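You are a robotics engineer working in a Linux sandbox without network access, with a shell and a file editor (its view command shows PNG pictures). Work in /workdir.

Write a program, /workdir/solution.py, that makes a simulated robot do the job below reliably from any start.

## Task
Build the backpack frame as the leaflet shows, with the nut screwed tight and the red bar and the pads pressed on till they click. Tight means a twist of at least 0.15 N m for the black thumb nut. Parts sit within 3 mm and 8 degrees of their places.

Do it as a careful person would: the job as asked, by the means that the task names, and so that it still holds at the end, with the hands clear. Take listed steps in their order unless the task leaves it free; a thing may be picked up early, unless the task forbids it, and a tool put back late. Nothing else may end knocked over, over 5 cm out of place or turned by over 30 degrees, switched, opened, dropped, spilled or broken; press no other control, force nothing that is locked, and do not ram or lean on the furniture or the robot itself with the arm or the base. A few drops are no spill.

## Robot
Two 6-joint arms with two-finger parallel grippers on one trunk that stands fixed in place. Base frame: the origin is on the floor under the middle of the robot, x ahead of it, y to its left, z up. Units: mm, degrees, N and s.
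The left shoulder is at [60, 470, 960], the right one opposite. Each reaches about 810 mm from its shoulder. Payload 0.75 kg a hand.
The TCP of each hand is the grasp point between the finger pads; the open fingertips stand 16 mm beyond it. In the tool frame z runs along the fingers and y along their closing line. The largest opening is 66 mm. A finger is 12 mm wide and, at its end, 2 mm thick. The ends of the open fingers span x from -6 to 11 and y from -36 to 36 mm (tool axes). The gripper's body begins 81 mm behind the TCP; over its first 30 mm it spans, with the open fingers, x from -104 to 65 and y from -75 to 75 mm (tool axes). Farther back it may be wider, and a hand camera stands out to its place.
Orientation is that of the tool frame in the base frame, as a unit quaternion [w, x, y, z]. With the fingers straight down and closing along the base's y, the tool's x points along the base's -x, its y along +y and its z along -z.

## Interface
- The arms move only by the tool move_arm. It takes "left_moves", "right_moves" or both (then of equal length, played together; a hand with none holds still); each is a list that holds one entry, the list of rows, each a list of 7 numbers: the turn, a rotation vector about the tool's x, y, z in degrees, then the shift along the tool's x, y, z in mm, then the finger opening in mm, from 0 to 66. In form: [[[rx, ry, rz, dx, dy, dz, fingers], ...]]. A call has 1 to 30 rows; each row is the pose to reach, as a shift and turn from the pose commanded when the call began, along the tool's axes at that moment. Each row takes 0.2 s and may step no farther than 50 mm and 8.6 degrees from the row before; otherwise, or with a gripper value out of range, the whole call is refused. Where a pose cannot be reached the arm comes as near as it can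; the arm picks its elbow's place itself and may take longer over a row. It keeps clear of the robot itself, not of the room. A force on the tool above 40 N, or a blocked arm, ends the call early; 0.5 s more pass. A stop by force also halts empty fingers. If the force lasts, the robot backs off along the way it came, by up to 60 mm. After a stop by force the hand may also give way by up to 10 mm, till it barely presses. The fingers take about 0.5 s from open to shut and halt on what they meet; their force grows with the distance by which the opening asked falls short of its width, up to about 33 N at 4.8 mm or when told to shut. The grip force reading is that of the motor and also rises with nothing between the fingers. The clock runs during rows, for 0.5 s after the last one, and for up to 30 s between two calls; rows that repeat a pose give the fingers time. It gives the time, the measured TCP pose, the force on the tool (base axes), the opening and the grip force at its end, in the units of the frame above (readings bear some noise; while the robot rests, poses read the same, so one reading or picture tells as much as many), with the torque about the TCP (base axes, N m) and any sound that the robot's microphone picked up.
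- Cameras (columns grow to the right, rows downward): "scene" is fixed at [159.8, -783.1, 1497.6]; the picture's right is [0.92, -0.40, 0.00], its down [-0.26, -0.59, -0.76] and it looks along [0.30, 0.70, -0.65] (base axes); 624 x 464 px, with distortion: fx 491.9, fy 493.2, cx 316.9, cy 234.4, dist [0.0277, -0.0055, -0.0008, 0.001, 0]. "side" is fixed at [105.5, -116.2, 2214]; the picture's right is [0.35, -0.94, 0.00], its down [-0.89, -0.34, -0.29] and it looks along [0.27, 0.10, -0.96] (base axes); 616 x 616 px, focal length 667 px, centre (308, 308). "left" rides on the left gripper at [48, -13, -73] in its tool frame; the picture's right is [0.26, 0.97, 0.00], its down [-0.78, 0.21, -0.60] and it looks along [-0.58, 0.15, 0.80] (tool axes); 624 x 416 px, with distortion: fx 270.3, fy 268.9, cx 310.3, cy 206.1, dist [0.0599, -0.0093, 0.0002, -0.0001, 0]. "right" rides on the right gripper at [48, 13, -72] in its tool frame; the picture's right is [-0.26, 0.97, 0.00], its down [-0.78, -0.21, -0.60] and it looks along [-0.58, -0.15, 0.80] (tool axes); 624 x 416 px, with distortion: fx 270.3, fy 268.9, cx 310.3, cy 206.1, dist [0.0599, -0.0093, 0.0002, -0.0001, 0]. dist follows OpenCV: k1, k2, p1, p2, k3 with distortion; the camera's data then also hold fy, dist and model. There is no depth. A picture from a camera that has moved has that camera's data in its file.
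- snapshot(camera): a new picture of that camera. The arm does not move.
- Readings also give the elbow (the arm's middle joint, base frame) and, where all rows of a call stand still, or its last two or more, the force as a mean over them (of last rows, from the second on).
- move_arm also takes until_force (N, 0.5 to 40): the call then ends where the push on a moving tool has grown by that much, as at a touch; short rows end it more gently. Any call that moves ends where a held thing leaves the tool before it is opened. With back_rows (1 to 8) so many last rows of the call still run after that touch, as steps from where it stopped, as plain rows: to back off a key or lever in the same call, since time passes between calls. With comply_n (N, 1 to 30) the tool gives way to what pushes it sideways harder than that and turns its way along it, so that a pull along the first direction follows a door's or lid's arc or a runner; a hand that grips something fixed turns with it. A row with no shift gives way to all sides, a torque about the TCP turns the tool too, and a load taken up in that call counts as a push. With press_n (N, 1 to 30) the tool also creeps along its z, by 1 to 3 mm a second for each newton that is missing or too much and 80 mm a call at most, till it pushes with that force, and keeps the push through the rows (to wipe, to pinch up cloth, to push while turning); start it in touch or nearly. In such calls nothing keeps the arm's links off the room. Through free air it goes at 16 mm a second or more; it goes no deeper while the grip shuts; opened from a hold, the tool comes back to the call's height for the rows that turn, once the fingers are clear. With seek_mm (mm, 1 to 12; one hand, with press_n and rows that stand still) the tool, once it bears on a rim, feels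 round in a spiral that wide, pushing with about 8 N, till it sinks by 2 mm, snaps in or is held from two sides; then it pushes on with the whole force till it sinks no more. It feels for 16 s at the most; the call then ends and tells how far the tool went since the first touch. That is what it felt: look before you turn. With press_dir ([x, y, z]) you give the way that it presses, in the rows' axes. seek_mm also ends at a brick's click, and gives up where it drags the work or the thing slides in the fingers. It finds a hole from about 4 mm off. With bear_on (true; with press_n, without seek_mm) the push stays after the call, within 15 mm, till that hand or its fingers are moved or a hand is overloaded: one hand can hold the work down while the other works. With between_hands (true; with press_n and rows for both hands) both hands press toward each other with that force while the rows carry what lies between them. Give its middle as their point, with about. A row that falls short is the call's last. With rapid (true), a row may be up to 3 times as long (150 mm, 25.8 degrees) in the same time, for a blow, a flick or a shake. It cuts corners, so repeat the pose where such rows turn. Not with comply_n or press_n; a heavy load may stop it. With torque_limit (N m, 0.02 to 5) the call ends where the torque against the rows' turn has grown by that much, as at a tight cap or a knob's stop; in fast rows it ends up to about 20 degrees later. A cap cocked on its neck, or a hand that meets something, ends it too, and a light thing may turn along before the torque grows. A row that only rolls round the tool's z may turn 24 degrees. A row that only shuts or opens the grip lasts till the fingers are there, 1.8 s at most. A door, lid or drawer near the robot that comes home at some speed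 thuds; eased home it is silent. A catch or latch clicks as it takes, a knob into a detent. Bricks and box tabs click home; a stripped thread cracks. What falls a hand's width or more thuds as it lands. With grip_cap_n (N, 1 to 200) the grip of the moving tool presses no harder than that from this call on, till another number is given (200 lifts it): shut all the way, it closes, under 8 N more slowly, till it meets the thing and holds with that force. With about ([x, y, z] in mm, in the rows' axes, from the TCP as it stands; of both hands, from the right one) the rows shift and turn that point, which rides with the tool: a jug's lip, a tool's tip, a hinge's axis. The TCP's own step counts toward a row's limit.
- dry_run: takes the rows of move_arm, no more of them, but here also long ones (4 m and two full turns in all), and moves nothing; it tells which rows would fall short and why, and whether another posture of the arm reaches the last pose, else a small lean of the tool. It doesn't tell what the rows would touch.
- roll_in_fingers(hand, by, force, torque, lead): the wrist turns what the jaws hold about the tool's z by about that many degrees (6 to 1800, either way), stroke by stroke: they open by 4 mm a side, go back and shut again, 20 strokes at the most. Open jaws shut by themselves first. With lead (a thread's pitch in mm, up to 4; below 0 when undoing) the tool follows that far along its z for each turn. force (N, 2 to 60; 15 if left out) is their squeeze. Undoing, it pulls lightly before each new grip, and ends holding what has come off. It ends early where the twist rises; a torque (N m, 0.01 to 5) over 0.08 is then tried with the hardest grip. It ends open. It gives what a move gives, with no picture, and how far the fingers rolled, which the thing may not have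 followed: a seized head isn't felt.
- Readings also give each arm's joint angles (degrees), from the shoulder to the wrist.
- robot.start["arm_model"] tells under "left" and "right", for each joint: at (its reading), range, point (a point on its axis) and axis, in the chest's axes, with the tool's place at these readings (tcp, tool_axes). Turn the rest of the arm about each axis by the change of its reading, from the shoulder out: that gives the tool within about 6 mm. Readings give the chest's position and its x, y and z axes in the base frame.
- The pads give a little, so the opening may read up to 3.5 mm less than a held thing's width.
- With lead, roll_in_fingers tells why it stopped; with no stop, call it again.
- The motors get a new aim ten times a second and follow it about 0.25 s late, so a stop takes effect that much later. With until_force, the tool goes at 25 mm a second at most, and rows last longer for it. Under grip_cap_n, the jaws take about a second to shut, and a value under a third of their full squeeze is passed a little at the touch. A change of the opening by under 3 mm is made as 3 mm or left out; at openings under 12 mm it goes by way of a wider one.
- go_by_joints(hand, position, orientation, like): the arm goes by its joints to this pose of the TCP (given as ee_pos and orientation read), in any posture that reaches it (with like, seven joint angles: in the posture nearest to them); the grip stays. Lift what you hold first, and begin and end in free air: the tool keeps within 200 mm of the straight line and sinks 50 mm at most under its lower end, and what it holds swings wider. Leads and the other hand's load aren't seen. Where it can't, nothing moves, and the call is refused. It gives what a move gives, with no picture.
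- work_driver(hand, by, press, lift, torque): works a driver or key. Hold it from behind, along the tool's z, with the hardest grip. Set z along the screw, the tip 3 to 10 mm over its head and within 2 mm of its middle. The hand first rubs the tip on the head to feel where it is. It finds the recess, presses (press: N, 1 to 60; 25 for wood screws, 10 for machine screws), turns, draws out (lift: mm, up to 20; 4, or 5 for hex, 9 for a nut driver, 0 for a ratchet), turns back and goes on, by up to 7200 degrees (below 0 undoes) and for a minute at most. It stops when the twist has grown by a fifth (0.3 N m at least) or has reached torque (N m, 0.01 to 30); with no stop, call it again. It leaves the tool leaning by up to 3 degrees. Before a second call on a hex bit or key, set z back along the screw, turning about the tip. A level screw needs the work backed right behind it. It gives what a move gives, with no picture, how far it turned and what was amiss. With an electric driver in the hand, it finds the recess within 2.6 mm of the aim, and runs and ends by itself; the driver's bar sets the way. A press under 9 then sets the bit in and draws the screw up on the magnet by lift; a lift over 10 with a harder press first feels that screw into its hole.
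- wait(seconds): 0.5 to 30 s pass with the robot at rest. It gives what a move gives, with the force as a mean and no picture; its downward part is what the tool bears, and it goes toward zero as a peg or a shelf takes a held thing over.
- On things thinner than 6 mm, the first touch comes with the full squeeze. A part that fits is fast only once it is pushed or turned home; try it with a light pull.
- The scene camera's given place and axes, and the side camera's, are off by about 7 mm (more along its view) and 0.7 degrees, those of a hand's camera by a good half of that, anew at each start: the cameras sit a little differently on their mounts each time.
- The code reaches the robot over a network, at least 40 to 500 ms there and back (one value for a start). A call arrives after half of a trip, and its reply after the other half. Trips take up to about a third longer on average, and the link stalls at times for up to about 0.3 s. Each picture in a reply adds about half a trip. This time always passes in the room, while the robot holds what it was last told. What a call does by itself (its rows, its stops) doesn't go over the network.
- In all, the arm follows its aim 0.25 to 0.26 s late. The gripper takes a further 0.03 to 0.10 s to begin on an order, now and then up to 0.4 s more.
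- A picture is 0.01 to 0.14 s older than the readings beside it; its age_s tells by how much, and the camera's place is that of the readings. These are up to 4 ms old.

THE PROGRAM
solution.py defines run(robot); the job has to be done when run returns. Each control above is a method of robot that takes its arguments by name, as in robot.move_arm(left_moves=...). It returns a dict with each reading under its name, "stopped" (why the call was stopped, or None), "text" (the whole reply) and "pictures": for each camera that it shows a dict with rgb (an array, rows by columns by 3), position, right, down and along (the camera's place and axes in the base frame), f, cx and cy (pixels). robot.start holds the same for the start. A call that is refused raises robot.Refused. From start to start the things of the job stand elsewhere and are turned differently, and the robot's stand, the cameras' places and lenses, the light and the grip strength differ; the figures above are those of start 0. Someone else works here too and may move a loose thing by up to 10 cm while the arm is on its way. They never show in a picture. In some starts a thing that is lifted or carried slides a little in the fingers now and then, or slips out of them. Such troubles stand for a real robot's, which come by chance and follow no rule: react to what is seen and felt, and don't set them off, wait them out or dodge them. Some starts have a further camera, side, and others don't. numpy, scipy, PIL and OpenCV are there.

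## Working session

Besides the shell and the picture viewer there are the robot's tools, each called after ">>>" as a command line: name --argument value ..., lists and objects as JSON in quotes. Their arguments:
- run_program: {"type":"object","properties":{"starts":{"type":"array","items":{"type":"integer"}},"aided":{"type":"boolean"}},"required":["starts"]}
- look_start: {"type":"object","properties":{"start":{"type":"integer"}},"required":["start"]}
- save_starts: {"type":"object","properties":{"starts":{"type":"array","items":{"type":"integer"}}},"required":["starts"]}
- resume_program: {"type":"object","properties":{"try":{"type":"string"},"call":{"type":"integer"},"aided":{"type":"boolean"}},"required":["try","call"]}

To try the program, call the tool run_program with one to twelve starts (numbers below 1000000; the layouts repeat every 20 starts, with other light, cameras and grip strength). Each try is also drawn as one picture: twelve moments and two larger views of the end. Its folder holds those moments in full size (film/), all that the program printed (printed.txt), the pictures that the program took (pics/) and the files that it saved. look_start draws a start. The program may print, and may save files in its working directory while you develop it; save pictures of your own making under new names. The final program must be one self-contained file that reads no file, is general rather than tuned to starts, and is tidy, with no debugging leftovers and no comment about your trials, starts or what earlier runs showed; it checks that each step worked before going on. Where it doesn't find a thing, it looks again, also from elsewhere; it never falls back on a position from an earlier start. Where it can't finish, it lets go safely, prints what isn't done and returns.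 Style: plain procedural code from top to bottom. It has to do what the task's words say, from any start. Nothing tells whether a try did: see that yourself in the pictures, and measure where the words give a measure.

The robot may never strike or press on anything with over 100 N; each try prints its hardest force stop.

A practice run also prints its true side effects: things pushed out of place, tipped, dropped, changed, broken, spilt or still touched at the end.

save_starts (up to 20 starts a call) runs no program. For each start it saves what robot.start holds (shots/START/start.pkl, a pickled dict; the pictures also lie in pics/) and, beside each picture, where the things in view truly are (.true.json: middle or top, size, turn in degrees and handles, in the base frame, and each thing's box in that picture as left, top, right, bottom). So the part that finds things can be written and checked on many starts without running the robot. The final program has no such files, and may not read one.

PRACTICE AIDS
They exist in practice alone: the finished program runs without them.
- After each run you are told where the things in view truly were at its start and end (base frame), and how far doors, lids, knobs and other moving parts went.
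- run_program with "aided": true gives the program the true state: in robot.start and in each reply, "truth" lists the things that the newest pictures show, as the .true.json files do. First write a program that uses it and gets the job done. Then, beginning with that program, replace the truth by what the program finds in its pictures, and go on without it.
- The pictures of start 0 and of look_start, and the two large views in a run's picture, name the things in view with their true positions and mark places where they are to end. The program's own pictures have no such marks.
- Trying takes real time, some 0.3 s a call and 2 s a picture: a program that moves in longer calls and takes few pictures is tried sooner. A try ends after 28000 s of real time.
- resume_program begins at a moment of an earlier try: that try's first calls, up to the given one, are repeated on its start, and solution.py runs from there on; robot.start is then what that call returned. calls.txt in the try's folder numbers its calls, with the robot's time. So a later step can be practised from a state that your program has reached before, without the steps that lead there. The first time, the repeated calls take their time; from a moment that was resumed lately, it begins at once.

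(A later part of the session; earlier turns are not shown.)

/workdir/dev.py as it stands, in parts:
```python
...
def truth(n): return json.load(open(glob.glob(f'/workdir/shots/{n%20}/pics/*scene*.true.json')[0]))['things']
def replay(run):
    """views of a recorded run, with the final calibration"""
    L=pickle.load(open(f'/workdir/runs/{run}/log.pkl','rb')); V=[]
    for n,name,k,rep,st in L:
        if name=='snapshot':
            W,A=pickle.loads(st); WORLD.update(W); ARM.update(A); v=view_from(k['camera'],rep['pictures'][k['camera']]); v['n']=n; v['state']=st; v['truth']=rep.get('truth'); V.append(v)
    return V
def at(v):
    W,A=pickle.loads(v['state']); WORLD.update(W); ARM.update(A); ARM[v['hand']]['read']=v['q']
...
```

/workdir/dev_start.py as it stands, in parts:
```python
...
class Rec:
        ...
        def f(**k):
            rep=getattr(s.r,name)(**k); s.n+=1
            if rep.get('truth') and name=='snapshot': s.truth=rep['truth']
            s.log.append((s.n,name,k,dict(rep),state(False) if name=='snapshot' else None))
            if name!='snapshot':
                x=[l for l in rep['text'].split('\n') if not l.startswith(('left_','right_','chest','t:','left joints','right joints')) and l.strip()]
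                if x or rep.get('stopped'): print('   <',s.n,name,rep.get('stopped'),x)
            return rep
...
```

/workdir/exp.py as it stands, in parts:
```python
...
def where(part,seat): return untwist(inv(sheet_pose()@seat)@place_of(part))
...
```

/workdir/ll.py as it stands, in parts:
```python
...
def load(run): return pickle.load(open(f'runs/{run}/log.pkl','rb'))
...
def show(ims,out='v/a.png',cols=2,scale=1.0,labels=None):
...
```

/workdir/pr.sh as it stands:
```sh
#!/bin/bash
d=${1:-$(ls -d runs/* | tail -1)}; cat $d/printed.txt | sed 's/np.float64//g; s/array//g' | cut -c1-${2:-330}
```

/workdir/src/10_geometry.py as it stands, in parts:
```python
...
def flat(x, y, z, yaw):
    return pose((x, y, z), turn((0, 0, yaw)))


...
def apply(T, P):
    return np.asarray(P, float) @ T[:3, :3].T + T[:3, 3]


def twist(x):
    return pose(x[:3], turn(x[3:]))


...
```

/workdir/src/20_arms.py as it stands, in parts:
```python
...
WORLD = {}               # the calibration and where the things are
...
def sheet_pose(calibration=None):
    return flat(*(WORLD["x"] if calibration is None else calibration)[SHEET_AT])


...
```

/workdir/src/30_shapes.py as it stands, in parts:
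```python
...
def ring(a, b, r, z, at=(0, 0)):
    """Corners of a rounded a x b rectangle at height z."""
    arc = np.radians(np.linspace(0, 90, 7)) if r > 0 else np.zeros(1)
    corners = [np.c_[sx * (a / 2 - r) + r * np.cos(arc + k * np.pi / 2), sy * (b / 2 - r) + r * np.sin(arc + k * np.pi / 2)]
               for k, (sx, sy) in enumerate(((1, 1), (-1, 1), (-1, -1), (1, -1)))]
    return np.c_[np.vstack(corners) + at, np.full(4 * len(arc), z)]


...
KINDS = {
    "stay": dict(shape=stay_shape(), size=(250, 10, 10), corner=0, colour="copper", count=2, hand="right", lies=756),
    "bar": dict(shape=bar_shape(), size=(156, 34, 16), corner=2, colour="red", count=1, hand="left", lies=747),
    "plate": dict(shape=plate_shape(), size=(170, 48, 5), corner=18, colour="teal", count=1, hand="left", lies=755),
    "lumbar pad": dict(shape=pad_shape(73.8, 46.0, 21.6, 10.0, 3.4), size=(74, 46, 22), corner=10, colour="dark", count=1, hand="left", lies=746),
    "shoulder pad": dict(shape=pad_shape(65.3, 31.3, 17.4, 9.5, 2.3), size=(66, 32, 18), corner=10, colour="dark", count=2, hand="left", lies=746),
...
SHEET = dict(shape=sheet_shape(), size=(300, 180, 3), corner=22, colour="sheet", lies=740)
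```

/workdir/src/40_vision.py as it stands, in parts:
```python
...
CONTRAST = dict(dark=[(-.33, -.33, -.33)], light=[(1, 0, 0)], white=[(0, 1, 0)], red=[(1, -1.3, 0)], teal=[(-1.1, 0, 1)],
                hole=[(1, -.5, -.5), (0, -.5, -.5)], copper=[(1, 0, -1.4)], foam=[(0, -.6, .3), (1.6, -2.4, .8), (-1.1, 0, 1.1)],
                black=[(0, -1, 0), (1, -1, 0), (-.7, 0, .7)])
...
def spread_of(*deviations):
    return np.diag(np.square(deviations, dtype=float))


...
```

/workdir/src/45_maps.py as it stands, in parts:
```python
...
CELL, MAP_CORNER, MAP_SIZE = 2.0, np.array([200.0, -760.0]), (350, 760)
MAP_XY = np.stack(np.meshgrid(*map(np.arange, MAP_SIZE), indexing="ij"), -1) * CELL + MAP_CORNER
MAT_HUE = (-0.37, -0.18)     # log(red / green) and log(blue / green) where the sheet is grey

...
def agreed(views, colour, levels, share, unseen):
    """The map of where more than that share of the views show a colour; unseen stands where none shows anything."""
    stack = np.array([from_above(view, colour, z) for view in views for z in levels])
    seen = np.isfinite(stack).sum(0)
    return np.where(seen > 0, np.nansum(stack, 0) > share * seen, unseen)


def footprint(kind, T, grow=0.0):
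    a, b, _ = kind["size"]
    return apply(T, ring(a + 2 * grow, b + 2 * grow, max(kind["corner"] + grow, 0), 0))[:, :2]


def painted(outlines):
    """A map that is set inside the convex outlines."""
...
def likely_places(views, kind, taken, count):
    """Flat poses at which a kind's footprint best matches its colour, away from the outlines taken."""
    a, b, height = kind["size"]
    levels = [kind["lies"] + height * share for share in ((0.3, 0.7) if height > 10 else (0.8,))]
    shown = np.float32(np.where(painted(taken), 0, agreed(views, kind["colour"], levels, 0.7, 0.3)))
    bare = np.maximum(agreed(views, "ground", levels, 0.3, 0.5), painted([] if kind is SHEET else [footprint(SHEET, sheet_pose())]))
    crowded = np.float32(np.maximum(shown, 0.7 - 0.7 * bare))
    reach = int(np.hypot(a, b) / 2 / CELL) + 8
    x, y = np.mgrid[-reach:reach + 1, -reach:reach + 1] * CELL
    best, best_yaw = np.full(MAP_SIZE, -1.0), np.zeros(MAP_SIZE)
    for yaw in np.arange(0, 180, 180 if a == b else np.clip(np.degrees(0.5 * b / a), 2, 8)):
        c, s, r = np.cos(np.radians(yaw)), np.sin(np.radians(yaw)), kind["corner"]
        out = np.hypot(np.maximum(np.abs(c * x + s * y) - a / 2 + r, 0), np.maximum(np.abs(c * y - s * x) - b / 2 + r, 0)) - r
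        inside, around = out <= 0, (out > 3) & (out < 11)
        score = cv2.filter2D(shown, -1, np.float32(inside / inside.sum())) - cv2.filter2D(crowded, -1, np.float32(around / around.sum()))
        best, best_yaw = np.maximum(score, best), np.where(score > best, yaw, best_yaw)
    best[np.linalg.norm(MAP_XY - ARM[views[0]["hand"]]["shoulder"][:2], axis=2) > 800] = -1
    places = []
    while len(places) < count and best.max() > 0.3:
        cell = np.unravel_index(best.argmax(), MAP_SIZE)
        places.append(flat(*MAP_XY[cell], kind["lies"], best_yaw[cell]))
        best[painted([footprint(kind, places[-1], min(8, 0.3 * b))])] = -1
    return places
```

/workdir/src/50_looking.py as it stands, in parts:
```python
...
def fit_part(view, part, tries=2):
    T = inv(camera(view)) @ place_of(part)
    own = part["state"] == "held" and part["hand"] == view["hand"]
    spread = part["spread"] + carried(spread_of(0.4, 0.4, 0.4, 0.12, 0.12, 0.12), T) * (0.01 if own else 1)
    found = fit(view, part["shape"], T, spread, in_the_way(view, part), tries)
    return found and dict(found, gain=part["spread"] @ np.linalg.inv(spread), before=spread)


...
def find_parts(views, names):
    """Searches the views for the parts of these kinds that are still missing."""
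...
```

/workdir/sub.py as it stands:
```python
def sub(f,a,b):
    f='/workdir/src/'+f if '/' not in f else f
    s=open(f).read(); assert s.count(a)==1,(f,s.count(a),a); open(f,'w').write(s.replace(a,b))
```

View /workdir/v/a.png

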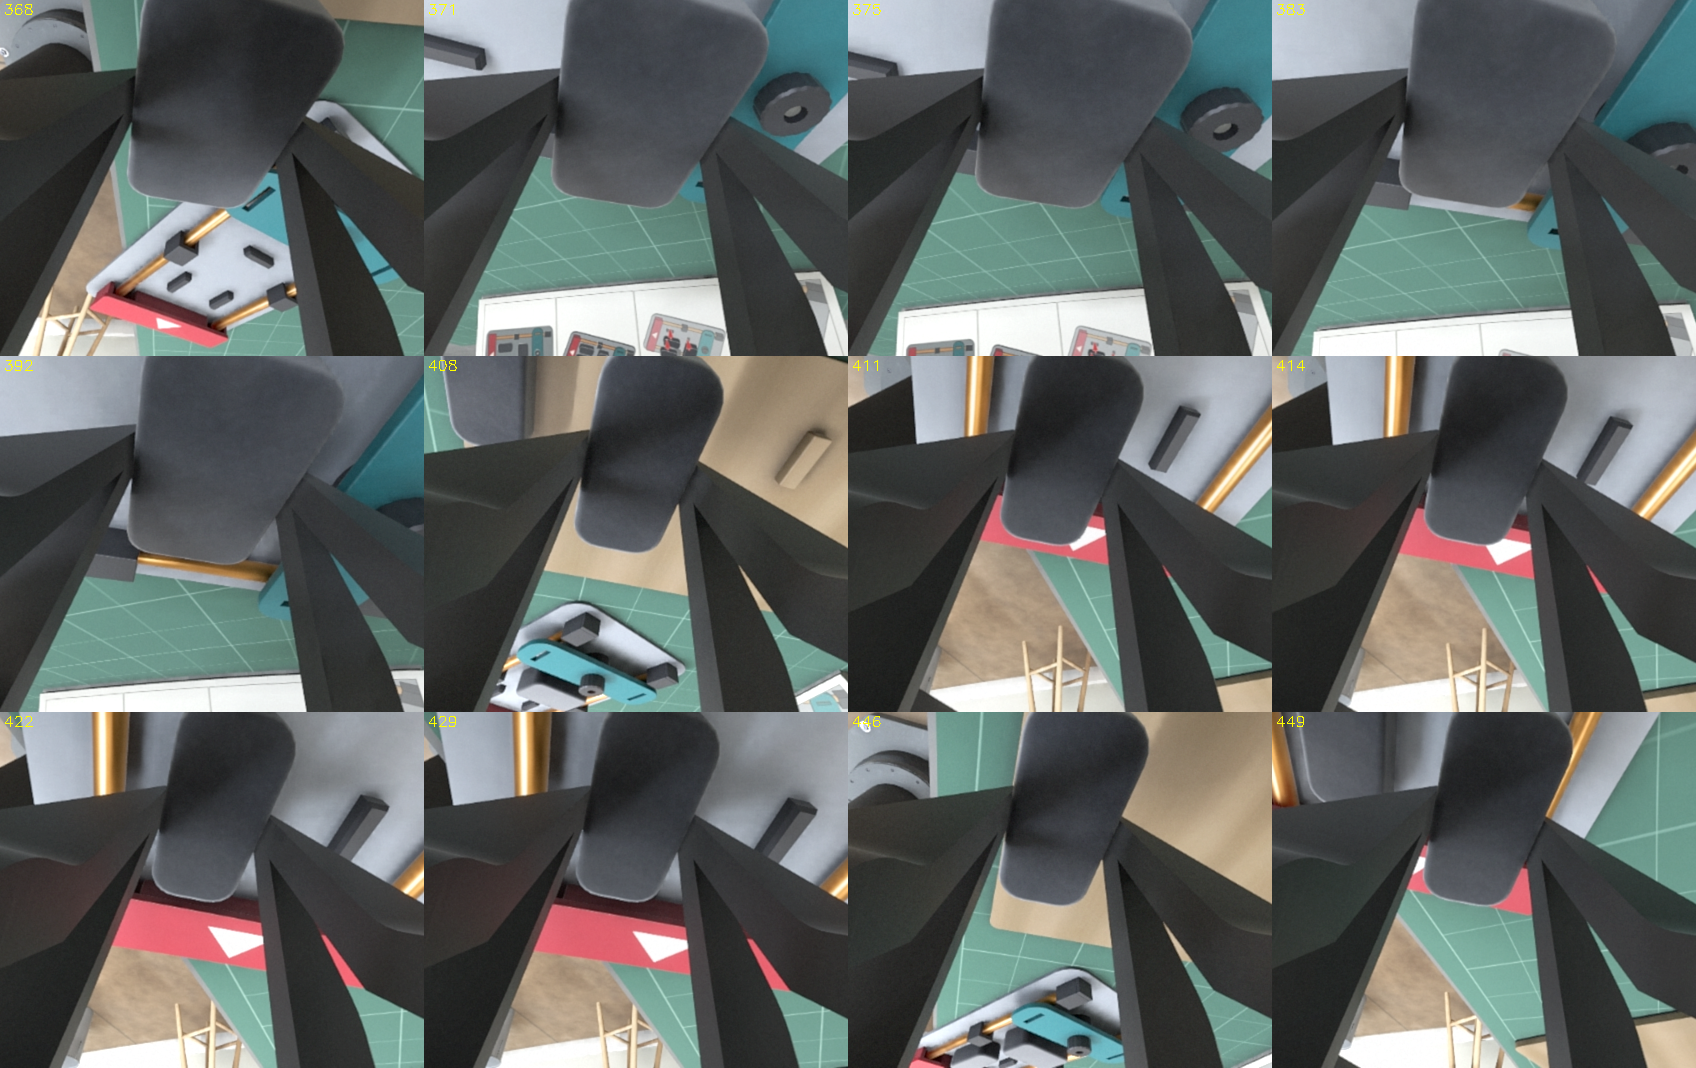

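```bash
cd /workdir && cat > t.py <<'E'
exec(open('dev.py').read())
ims=[]
SZ={'frame stay':(10,250),'teal hip plate':(48,170),'red top bar':(34,156),'black thumb nut':(25,25),'shoulder pad':(66,32),'lumbar pad':(46,74),'pad board':(180,310),'backpack frame sheet':(300,180),'stay board':(130,290)}
for n in range(20):
    th=truth(n); im=np.full((380,500,3),255,np.uint8); k=.4
    px=lambda P: np.c_[(600-P[:,1])*k,(1000-P[:,0])*k].round().astype(np.int32)
    s=[t for t in th if 'frame sheet' in t['name']][0]['centre']
    cv2.polylines(im,[px(np.array([[s[0]-200,s[1]+480],[s[0]-200,-700],[1000,-700],[1000,s[1]+480]]))],True,(0,150,0))
    for sh in (470,-470): cv2.circle(im,tuple(px(np.array([[60,sh]]))[0].tolist()),int(575*k),(200,200,200))
    for t in sorted(th,key=lambda t:-np.prod(t['size'][:2])):
        a,b=t['size'][:2]; T=flat(*t['centre'],t.get('yaw',0))
        if n==0: print(t['name'],t['size'],t['centre'],t.get('yaw'))
        col={'teal':(0,160,160),'red ':(220,0,0),'fram':(220,130,0),'back':(150,150,170),'pad ':(210,180,130),'stay':(210,180,130),'leaf':(200,200,0)}.get(t['name'][:4],(40,40,40))
        cv2.fillConvexPoly(im,px(apply(T,ring(a,b,0,0))),col)
    ims.append(im[30:330,10:480])
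ll.show(ims,cols=4,labels=range(20))
E
python t.py
```

```text
pad board [180.0, 310.0, 16.0] [528.0, 331.0, 748.0] -94.0
backpack frame sheet [300.0, 180.0, 31.0] [520.0, 30.0, 755.0] -90.0
teal hip plate [48.0, 170.0, 5.0] [591.0, 372.0, 758.0] -94.0
red top bar [34.0, 156.0, 16.0] [591.0, 287.0, 756.0] -94.0
lumbar pad [46.0, 74.0, 22.0] [387.0, 297.0, 759.0] -14.0
shoulder pad [66.0, 32.0, 18.0] [460.0, 384.0, 757.0] -94.0
shoulder pad [66.0, 32.0, 18.0] [374.0, 395.0, 756.0] 106.0
black thumb nut [26.0, 24.0, 12.0] [480.0, 293.0, 754.0] 68.0
frame stay [10.0, 10.0, 250.0] [585.0, -385.0, 761.0] 66.0
frame stay [10.0, 10.0, 250.0] [560.0, -440.0, 761.0] 66.0Traceback (most recent call last):
  File "/workdir/t.py", line 10, in <module>
    for t in sorted(th,key=lambda t:-np.prod(t['size'][:2])):
             ~~~~~~^^^^^^^^^^^^^^^^^^^^^^^^^^^^^^^^^^^^^^^^^
  File "/workdir/t.py", line 10, in <lambda>
    for t in sorted(th,key=lambda t:-np.prod(t['size'][:2])):
                                             ~^^^^^^^^
KeyError: 'size'
```

```bash
cd /workdir && sed -i "s/for t in sorted(th,key/for t in sorted([t for t in th if 'size' in t and 'centre' in t],key/; s/a,b=t\['size'\]\[:2\]; /a,b=t['size'][:2] if t['name']!='frame stay' else (10,250); /" t.py && python t.py | tail -5
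```

```text
shoulder pad [66.0, 32.0, 18.0] [460.0, 384.0, 757.0] -94.0
shoulder pad [66.0, 32.0, 18.0] [374.0, 395.0, 756.0] 106.0
black thumb nut [26.0, 24.0, 12.0] [480.0, 293.0, 754.0] 68.0
frame stay [10.0, 10.0, 250.0] [585.0, -385.0, 761.0] 66.0
frame stay [10.0, 10.0, 250.0] [560.0, -440.0, 761.0] 66.0
```

View /workdir/v/a.png

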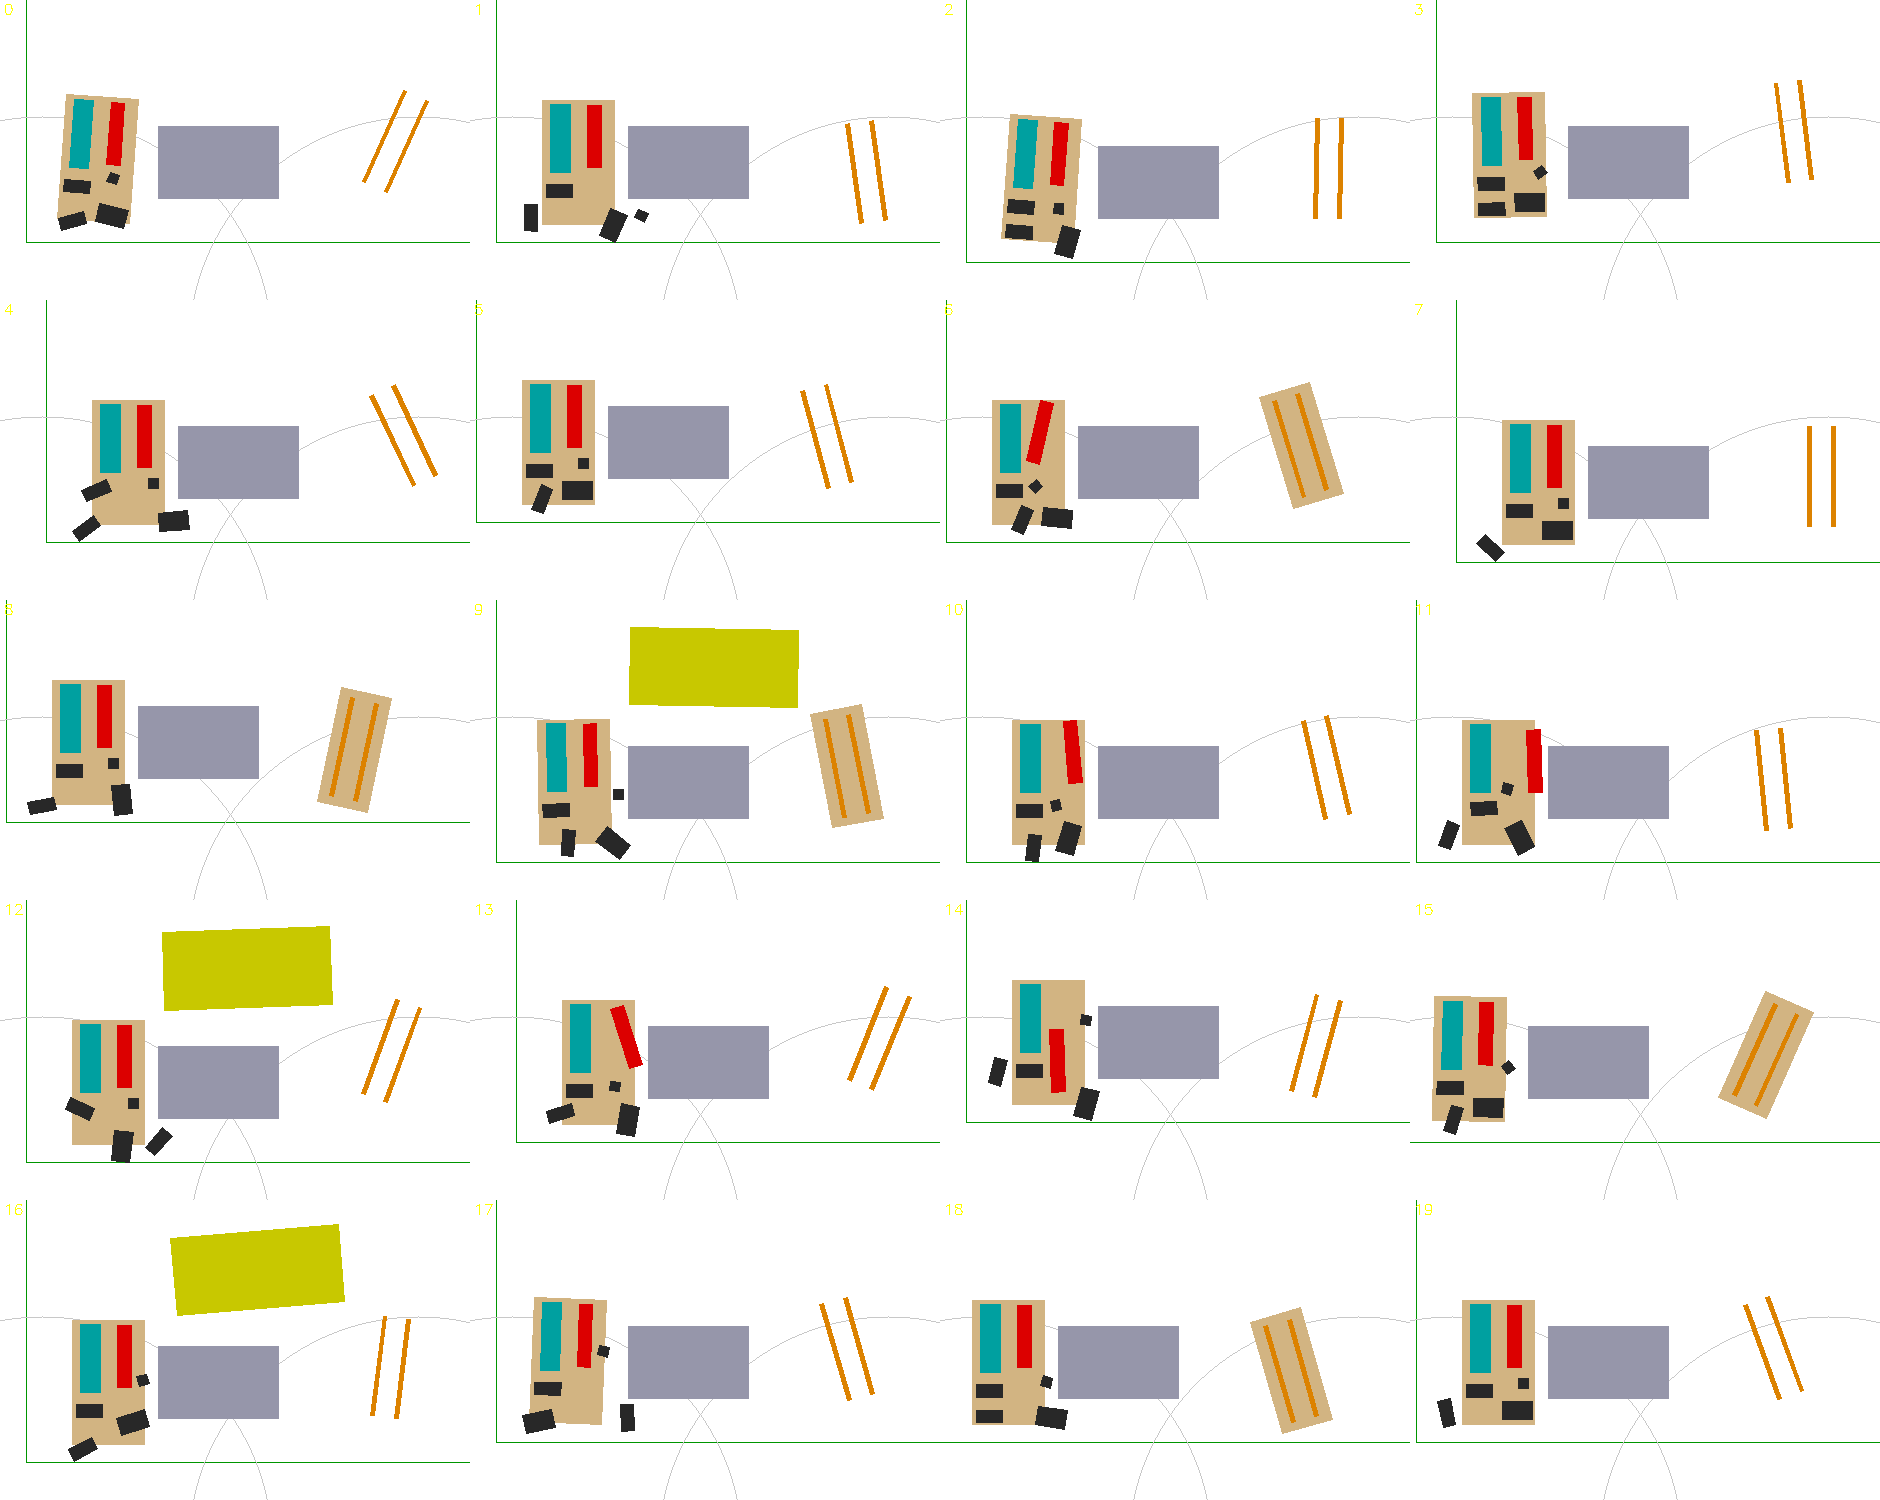

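```bash
cd /workdir && cat > t.py <<'E'
exec(open('dev.py').read())
V=replay('021_start18'); base=list(CONTRAST['foam'])
for extra in ([],[(-.33,-.33,-.33)],[(-.33,-.33,-.33),(.33,.33,.33)],[(-.6,-.6,-.6),(.6,.6,.6)]):
  CONTRAST['foam']=base+extra; print(extra)
  for v in V:
    at(v)
    for p in WORLD['parts']: p.update(KINDS[p['name']])
    held=[p for p in WORLD['parts'] if p['state']=='held']
    if held:
        p=held[0]; p['spread']=spread_of(2.5,1,3,3,4,2); f=fit_part(v,p,3); X=p['pose']@twist(f['x']); print('  ',v['n'],round(f['met']),round(f['share'],2),X[:3,3],X[:2,2]*57)
E
python t.py; python - <<'E'
import json,glob
d=json.load(open(glob.glob('/workdir/shots/0/pics/*scene*.true.json')[0])); print(d.keys()); print([t for t in d['things'] if 'size' not in t or 'stay' in t['name']])
E
```

```text
[]
   368 114 0.96 [ 3.85 -1.13 19.38] [-7.62  2.11]
   371 67 0.57 [ 3.77 -1.02 19.44] [-7.52  2.13]
   375 60 0.51 [ 3.78 -0.93 19.50] [-7.30  2.09]
   383 39 0.32 [ 4.66 -0.12 14.33] [-7.95  2.55]
   392 31 0.26 [ 3.86 -2.01 18.19] [-6.68  6.81]
   408 86 1.0 [ 3.29 -0.80 19.50] [-0.56 -0.84]
   411 71 0.83 [ 3.26 -0.85 23.49] [-0.36 -0.31]
   414 56 0.66 [ 3.20 -0.92 23.62] [-0.15  0.30]
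   422 27 0.31 [ 2.36 -1.13 20.64] [ 8.12  0.26]
   429 42 0.49 [ 3.41 -0.67 23.79] [-1.97 -0.82]
   446 77 0.91 [ 4.60 -0.47 19.51] [-1.28 -3.76]
   449 76 0.87 [ 4.40 -0.73 20.12] [ 0.20 -1.12]
   452 69 0.79 [ 4.48 -0.83 19.99] [-0.39 -0.32]
   456 41 0.45 [ 6.27 -0.73 14.54] [-8.92  1.38]
   465 50 0.58 [ 4.48 -0.66 20.65] [-0.96 -0.82]
[(-0.33, -0.33, -0.33)]
   368 110 0.94 [ 3.90 -0.97 19.56] [-7.86  1.41]
   371 82 0.69 [ 3.86 -1.03 19.41] [-7.43  2.13]
   375 75 0.63 [ 3.87 -0.90 19.47] [-7.25  2.22]
   383 52 0.47 [ 0.03 -0.80 21.86] [-10.22   1.47]
   392 69 0.58 [ 3.73 -1.16 19.59] [-6.31  2.98]
   408 82 0.96 [ 3.23 -0.73 20.13] [-0.45  0.36]
   411 80 0.94 [ 3.26 -0.87 23.50] [-0.40 -0.19]
   414 73 0.86 [ 3.22 -0.91 23.60] [-0.20  0.24]
   422 80 0.93 [ 3.35 -0.73 24.04] [-1.59  0.01]
   429 78 0.92 [ 3.38 -0.73 23.93] [-1.76 -0.33]
   446 83 0.94 [ 4.40 -0.55 20.67] [-0.37 -0.65]
   449 79 0.91 [ 4.49 -0.56 20.45] [-0.80 -1.60]
   452 79 0.91 [ 4.49 -0.86 19.95] [-0.49 -0.14]
   456 75 0.85 [ 4.47 -0.65 20.75] [-0.82 -0.57]
   465 78 0.9 [ 4.50 -0.66 20.57] [-1.24 -0.90]
[(-0.33, -0.33, -0.33), (0.33, 0.33, 0.33)]
   368 110 0.93 [ 3.88 -0.90 19.57] [-7.76  1.11]
   371 90 0.76 [ 3.85 -1.04 19.41] [-7.45  2.12]
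   375 85 0.72 [ 3.80 -1.01 19.51] [-7.25  1.96]
   383 63 0.53 [ 3.84 -1.08 19.74] [-7.41  2.39]
   392 79 0.67 [ 3.78 -1.08 19.57] [-6.58  2.67]
   408 82 0.96 [ 3.23 -0.73 20.13] [-0.44  0.36]
   411 80 0.94 [ 3.25 -0.87 23.50] [-0.39 -0.19]
   414 76 0.9 [ 3.22 -0.90 23.59] [-0.21  0.10]
   422 75 0.89 [ 3.19 -0.94 23.44] [ 0.48  0.15]
   429 75 0.88 [ 3.25 -0.90 23.25] [-0.03 -0.59]
   446 83 0.94 [ 4.40 -0.55 20.68] [-0.36 -0.68]
   449 80 0.92 [ 4.49 -0.55 20.46] [-0.73 -1.65]
   452 83 0.95 [ 4.49 -0.86 19.96] [-0.44 -0.21]
   456 75 0.87 [ 4.29 -0.78 20.18] [ 1.76 -1.09]
   465 78 0.89 [ 4.35 -0.83 20.03] [ 0.73 -0.84]
[(-0.6, -0.6, -0.6), (0.6, 0.6, 0.6)]
   368 102 0.87 [ 3.90 -0.91 19.69] [-7.92  1.30]
   371 98 0.83 [ 3.99 -0.84 19.68] [-8.06  1.99]
   375 91 0.77 [ 3.94 -1.13 19.71] [-7.96  2.31]
   383 81 0.69 [ 3.85 -1.13 19.70] [-7.46  2.58]
   392 97 0.82 [ 3.77 -1.02 19.61] [-6.53  2.35]
   408 83 0.97 [ 3.22 -0.70 20.16] [-0.37  0.23]
   411 79 0.91 [ 3.34 -0.70 23.83] [-1.38 -0.27]
   414 73 0.85 [ 3.32 -0.65 23.82] [-1.31 -0.55]
   422 76 0.9 [ 3.18 -0.94 23.44] [ 0.49  0.16]
   429 75 0.89 [ 3.25 -0.89 23.25] [-0.03 -0.61]
   446 83 0.95 [ 4.40 -0.57 20.68] [-0.38 -0.53]
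   449 83 0.94 [ 4.51 -0.66 20.48] [-1.10 -0.81]
   452 78 0.9 [ 4.57 -0.87 20.28] [-1.44 -0.42]
   456 80 0.93 [ 4.31 -0.79 20.29] [ 1.35 -0.99]
   465 78 0.9 [ 4.35 -0.83 20.03] [ 0.73 -0.84]
dict_keys(['time_s', 'things'])
[{'name': 'frame stay', 'centre': [585.0, -385.0, 761.0], 'size': [10.0, 10.0, 250.0], 'yaw': 66.0, 'tilt': 90, 'foot_top_z': [755.0, 767.0], 'box': [373, 343, 513, 350]}, {'name': 'frame stay', 'centre': [560.0, -440.0, 761.0], 'size': [10.0, 10.0, 250.0], 'yaw': 66.0, 'tilt': 90, 'foot_top_z': [755.0, 767.0], 'box': [376, 371, 525, 380]}]
```

```bash
cd /workdir && cat >> src/45_maps.py <<'E'
def smoothed(image, operation, size):
    return cv2.morphologyEx(np.uint8(image), operation, cv2.getStructuringElement(cv2.MORPH_ELLIPSE, (size, size))) > 0


def patches(image, least):
    """The points of each connected patch of at least that area."""
    count, labels = cv2.connectedComponents(np.uint8(image))
    return [MAP_XY[labels == k] for k in range(1, count) if (labels == k).sum() * CELL ** 2 >= least]


def room_in(image):
    """For each cell, how far it is to the nearest set one."""
    return CELL * cv2.distanceTransform(np.uint8(~image), cv2.DIST_L2, 5)


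def map_table(views):
    """Maps the mat, the boards on it, and whatever else a sliding sheet would hit."""
    green = agreed(views, "mat", [TABLE], 0.3, 0.5)
    mat = painted([np.vstack(patches(smoothed(green == 1, cv2.MORPH_OPEN, 7), 4000))])
    wood = smoothed(agreed(views, "wood", [TABLE + BOARD], 0.5, 0), cv2.MORPH_OPEN, 5) & (room_in(~mat) > 16)
    boards = painted([cv2.boxPoints(cv2.minAreaRect(np.float32(points))) for points in patches(smoothed(wood, cv2.MORPH_CLOSE, 31), 8000)])
    movable = painted([footprint(SHEET, sheet_pose(), 12)] + [footprint(part, part["pose"], 14) for part in WORLD["parts"]])
    behind = MAP_XY[..., 0] > sheet_pose()[0, 3]
    other = smoothed(np.where(behind, green < 1, (green == 0) & (room_in(~mat) > 8)) & ~movable, cv2.MORPH_OPEN, 9)
    WORLD.update(mat=mat, boards=boards, fixed=boards | other)


E
python - <<'E'
from sub import sub
sub('45_maps.py','MAT_HUE = (','TABLE, BOARD = 740.0, 8.0    # the height of the mat, and the thickness of the boards on it\nMAT_HUE = (')
s=open('src/45_maps.py').read().replace('    return places\n\n\ndef smoothed','    return places\n\n\ndef smoothed'); open('src/45_maps.py','w').write(s)
E
cat > t.py <<'E'
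exec(open('dev.py').read())
ims=[]
for run in ('009_start18','009_start8','010_start15','010_start8'):
    V=replay(run); at(V[-1]); WORLD['parts']=[]
    find_parts([v for v in V if v['hand']=='right'][-4:],['stay']); find_parts([v for v in V if v['hand']=='left'][5:],[n for n in KINDS if n!='stay'])
    t=time.time(); map_table(V); print(run,len(V),time.time()-t,len(WORLD['parts']))
    im=np.zeros(MAP_SIZE+(3,),np.uint8); im[WORLD['mat']]=(0,110,0); im[WORLD['fixed']]=(130,0,0); im[WORLD['boards']]=(200,160,90)
    im[painted([footprint(SHEET,sheet_pose())])]=(150,150,170); im[painted([footprint(p,p['pose']) for p in WORLD['parts']])]=(0,0,255)
    im=np.ascontiguousarray(im)
    for t in truth(int(run.split('start')[1])):
        if 'board' in t['name']: cv2.polylines(im,[((apply(flat(*t['centre'],t['yaw']),ring(*t['size'][:2],0,0))[:,:2]-MAP_CORNER)/CELL)[:,::-1].round().astype(np.int32)],True,(255,255,255))
    ims.append(im[::-1,::-1])
ll.show(ims)
E
python t.py | grep -v cand
```

```text
009_start18 22 1.2948248386383057 8
009_start8 28 1.7746939659118652 8
010_start15 18 0.7302877902984619 8
010_start8 19 0.9577605724334717 8
```

View /workdir/v/a.png

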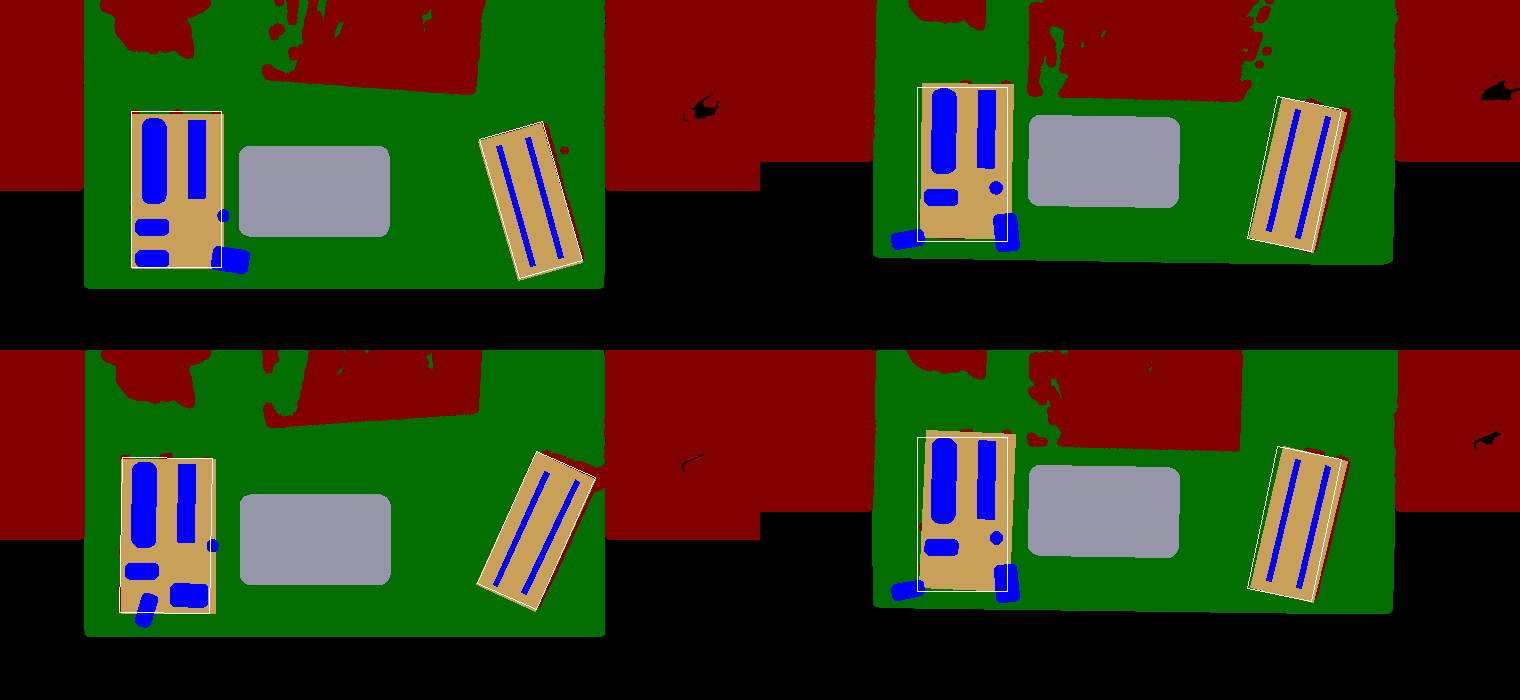

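```bash
cd /workdir && for r in 013 014 015; do sed -n '/^def main/,$p' runs/${r}_start18/solution.py; done; ./pr.sh runs/014_start18 210 | head -40
```

```text
def main(robot):
    restore(robot); note(robot.start)
    p=part_named('stay'); pick_stay(robot,p); V=-62
    G=stay_goal(p,45,V,4,0.4); print(slack('right',G)); travel(robot,'right',G,clear=815)
    settle(robot,'right',G); eye(robot,p,0,V)
    check(robot,'hover')
    on=-sheet_pose()[:3,0]
    G=stay_goal(p,35,V,0,0.4); print(settle(robot,'right',G,onward=on,point=apply(p['pose'],(125,0,5)),side=1)); eye(robot,p)
    G=stay_goal(p,-10,V,0,0.4); move(robot,'right',G,5); print(ARM['right']['force']); eye(robot,p)
    G=stay_goal(p,-100,V,0,0.4); move(robot,'right',G,7); print(ARM['right']['force']); eye(robot,p,-140,V)
    G=stay_goal(p,-137,V,0,0.4); move(robot,'right',G,4); print(ARM['right']['force']); eye(robot,p)
    G=stay_goal(p,-141,V,0,0.4); move(robot,'right',G,4); print(ARM['right']['force']); eye(robot,p)
    set_fingers(robot,'right',25); p.update(state='fitted',pose=inv(sheet_pose())@place_of(p)); move(robot,'right',raised(tool('right'),50),8); eye(robot,p)
    check(robot,'stay1')
def main(robot):
    restore(robot); note(robot.start)
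    p=part_named('stay',1); pick_stay(robot,p); V=62
    G=stay_goal(p,45,V,4,0.4); print(slack('right',G),slack('right',stay_goal(p,-141,V,0,0.4))); travel(robot,'right',G,clear=815)
    settle(robot,'right',G); eye(robot,p,-140,V-20)
    on=-sheet_pose()[:3,0]
    G=stay_goal(p,35,V,0,0.4); print(settle(robot,'right',G,onward=on,point=apply(p['pose'],(125,0,5)),side=1))
    G=stay_goal(p,-100,V,0,0.4); move(robot,'right',G,7); print(ARM['right']['force']); eye(robot,p)
    G=stay_goal(p,-140,V,0,0.4); move(robot,'right',G,4); print(ARM['right']['force']); eye(robot,p)
    set_fingers(robot,'right',25); p.update(state='fitted',pose=inv(sheet_pose())@place_of(p)); move(robot,'right',raised(tool('right'),50),8); eye(robot,p)
    park(robot,'right')
    drag(robot,[flat(430,110,743,-125)])
    check(robot,'stay2')
    p=part_named('bar'); pick(robot,'left',p,tips=3)
    seat=flat(122,0,0,90)
    g=hover(robot,p,seat,13); check(robot,'barhover')
    for h in (9,5,2):
        move(robot,'left',g(h),2); print(h,where(p,seat),ARM['left']['force'])
    both(robot,p,seat)
    for n in (8,15,25,30):
        press(robot,'left',n); print(where(p,seat))
    both(robot,p,seat)
    set_fingers(robot,'left',50); p.update(state='fitted',pose=inv(sheet_pose())@place_of(p)); shift(robot,'left',raised(tool('left'),50),8,66); both(robot,p,seat)
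    check(robot,'bar')
def main(robot):
    restore(robot); note(robot.start); h='left'; p=part_named('bar'); seat=flat(122,0,0,90)
    g=lambda z: raised(sheet_pose()@seat,z)@inv(p['pose'])
    print(where(p,seat),ARM[h]['way'],ARM[h]['read'],weight_torques(h,ARM[h]['read']),joints_for(h,g(0))-joints_for(h,g(13))); tell(h,robot.start)
    r=go_on(robot,h,g(13),g(8),3); tell(h,r); print(where(p,seat))
    r=go_on(robot,h,g(8),g(2),3); tell(h,r); print(where(p,seat))
    r=go_on(robot,h,g(2),g(0),3); tell(h,r); print(where(p,seat))
    t=torques(h,ARM[h]['read'],-UP); print(t)
    for i in range(8):
        r=go_on(robot,h,g(0),g(0),2,4*t*np.array([0,.08,.2,.6,.6,0])); tell(h,r); print(where(p,seat))
        if ARM[h]['force'][2]>33: break
    both(robot,p,seat)
    for i in range(i+1):
        r=go_on(robot,h,g(0),g(0),2,-4*t*np.array([0,.08,.2,.6,.6,0])); tell(h,r); print(where(p,seat))
    set_fingers(robot,'left',50); p.update(state='fitted',pose=inv(sheet_pose())@place_of(p)); move(robot,'left',raised(tool('left'),50),8,66); both(robot,p,seat)
    check(robot,'bar')
  look (99, (0.88), ([-0.20,  3.80, -2.19,  0.02,  0.31,  1.19])) [ 504.49 -330.97  754.97] 15.84684439028785 0.8085520755470299 [([382.0, 122.0, 749.0], 166.0, 90), ([507.0, -331.0, 761.0], 106.0, 90)]
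  look (107, (0.94), ([ 0.26,  0.59,  1.91,  0.02, -1.05,  0.20])) [ 504.56 -330.54  756.74] 16.023614737934537 0.2134152248816641
  settle True
  miss ((0.9425524442490295), (0.3481674761744671), (0.18360320563549215))
  width 8.6 ((1.2609025567806893), (0.3153244471782273), (0.28845936998972066))
9.512191637427986 2.7578381481866643
  sheet (332, (0.98), ([ 0.46, -0.41,  0.14,  0.02, -0.01, -0.14])) [ 434.58   94.60  743.71 -104.92]
  before tip [ 45.11  61.10   6.87] rear [ 295.09   62.64    9.25]
  stay (39, (0.93), ([-0.61,  0.39,  0.42,  0.00, -0.22, -0.06]))
  after  tip [ 45.69  60.91   7.73] rear [ 295.68   62.21    9.13]
True
[-8.80 -8.50  2.20]
  sheet (343, (0.99), ([-0.02,  0.48,  0.10,  0.02,  0.01,  0.03])) [ 435.02   94.47  743.73 -104.90]
  before tip [-99.53  60.20   4.61] rear [ 150.46   61.52    6.37]
  stay (66, (0.9), ([-0.67, -0.89,  0.20,  0.00, -0.10, -0.08]))
  after  tip [-98.92  61.01   4.94] rear [ 151.07   61.89    6.19]
[-11.50 -13.70   2.50]
  sheet (333, (0.97), ([-1.19,  0.43,  0.09,  0.01,  0.02,  0.21])) [ 435.72   95.44  743.75 -104.69]
  before tip [-136.67   62.54    2.90] rear [ 113.31   61.95    5.98]
  stay (59, (0.85), ([-0.06, -0.79,  0.15,  0.02, -0.07, -0.06]))
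  after  tip [-136.62   63.14    3.12] rear [ 113.36   62.16    5.88]
  sheet (338, (0.98), ([-0.07,  0.03, -0.06,  0.01,  0.01, -0.01])) [ 435.74   95.50  743.75 -104.70]
  before tip [-137.11   64.49    2.65] rear [ 112.85   61.70    5.79]
  stay (61, (0.86), ([ 0.05,  0.12, -0.40, -0.05, -0.06,  0.30]))
  after  tip [-137.08   63.82    2.48] rear [ 112.90   62.28    5.47]
  sheet (360, (0.96), ([ 0.15, -0.10,  0.03, -0.01,  0.02, -0.02])) True [ 435.60   95.35  743.78 -104.71] [([439.0, 95.0, 755.0], -105.0, 0)]
  miss ((1.1119617414382212), (0.7583427471359983), (0.14877179568338544))
  width 19.4
  miss ((1.3793369063268717), (1.3792123065593387), (0.6923366595656001)) [-5.50  3.50  0.10] 19.4
  expect [ 430.80  109.32  743.78 -124.32]
  sheet (356, (0.95), ([ 0.13,  0.04,  0.07,  0.01,  0.03, -0.20])) True [ 430.70  109.16  743.81 -124.52] [([434.0, 109.0, 755.0], -124.0, 0)]
checkpoint stay2 146
  look bar (154, (0.98), ([ 1.57, -0.51, -1.96, -0.05, -0.15, -0.01])) [ 581.93  365.69  747.44] -0.0533869058910124 0.21773913701599965
  look bar (156, (0.98), ([ 0.09,  0.26, -0.15,  0.31, -0.06, -0.01])) [ 582.01  365.94  747.29] -0.06714496189022456 0.09783959965882938
  settle True
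  miss ((0.9971053068047915), (-0.2636101158514066), (0.28734248408113944))
  width 31.3
  before [ 3.65  0.53 18.84 -0.13  0.03 -0.17]
  in hand (156, (0.96), ([ 1.52, -1.39,  0.42, -0.36, -0.15, -0.01])) [ 2.13 -0.86 18.42] [ 0.00  0.00 -1.00] w 31.3
  slack 12.304774744322998
```

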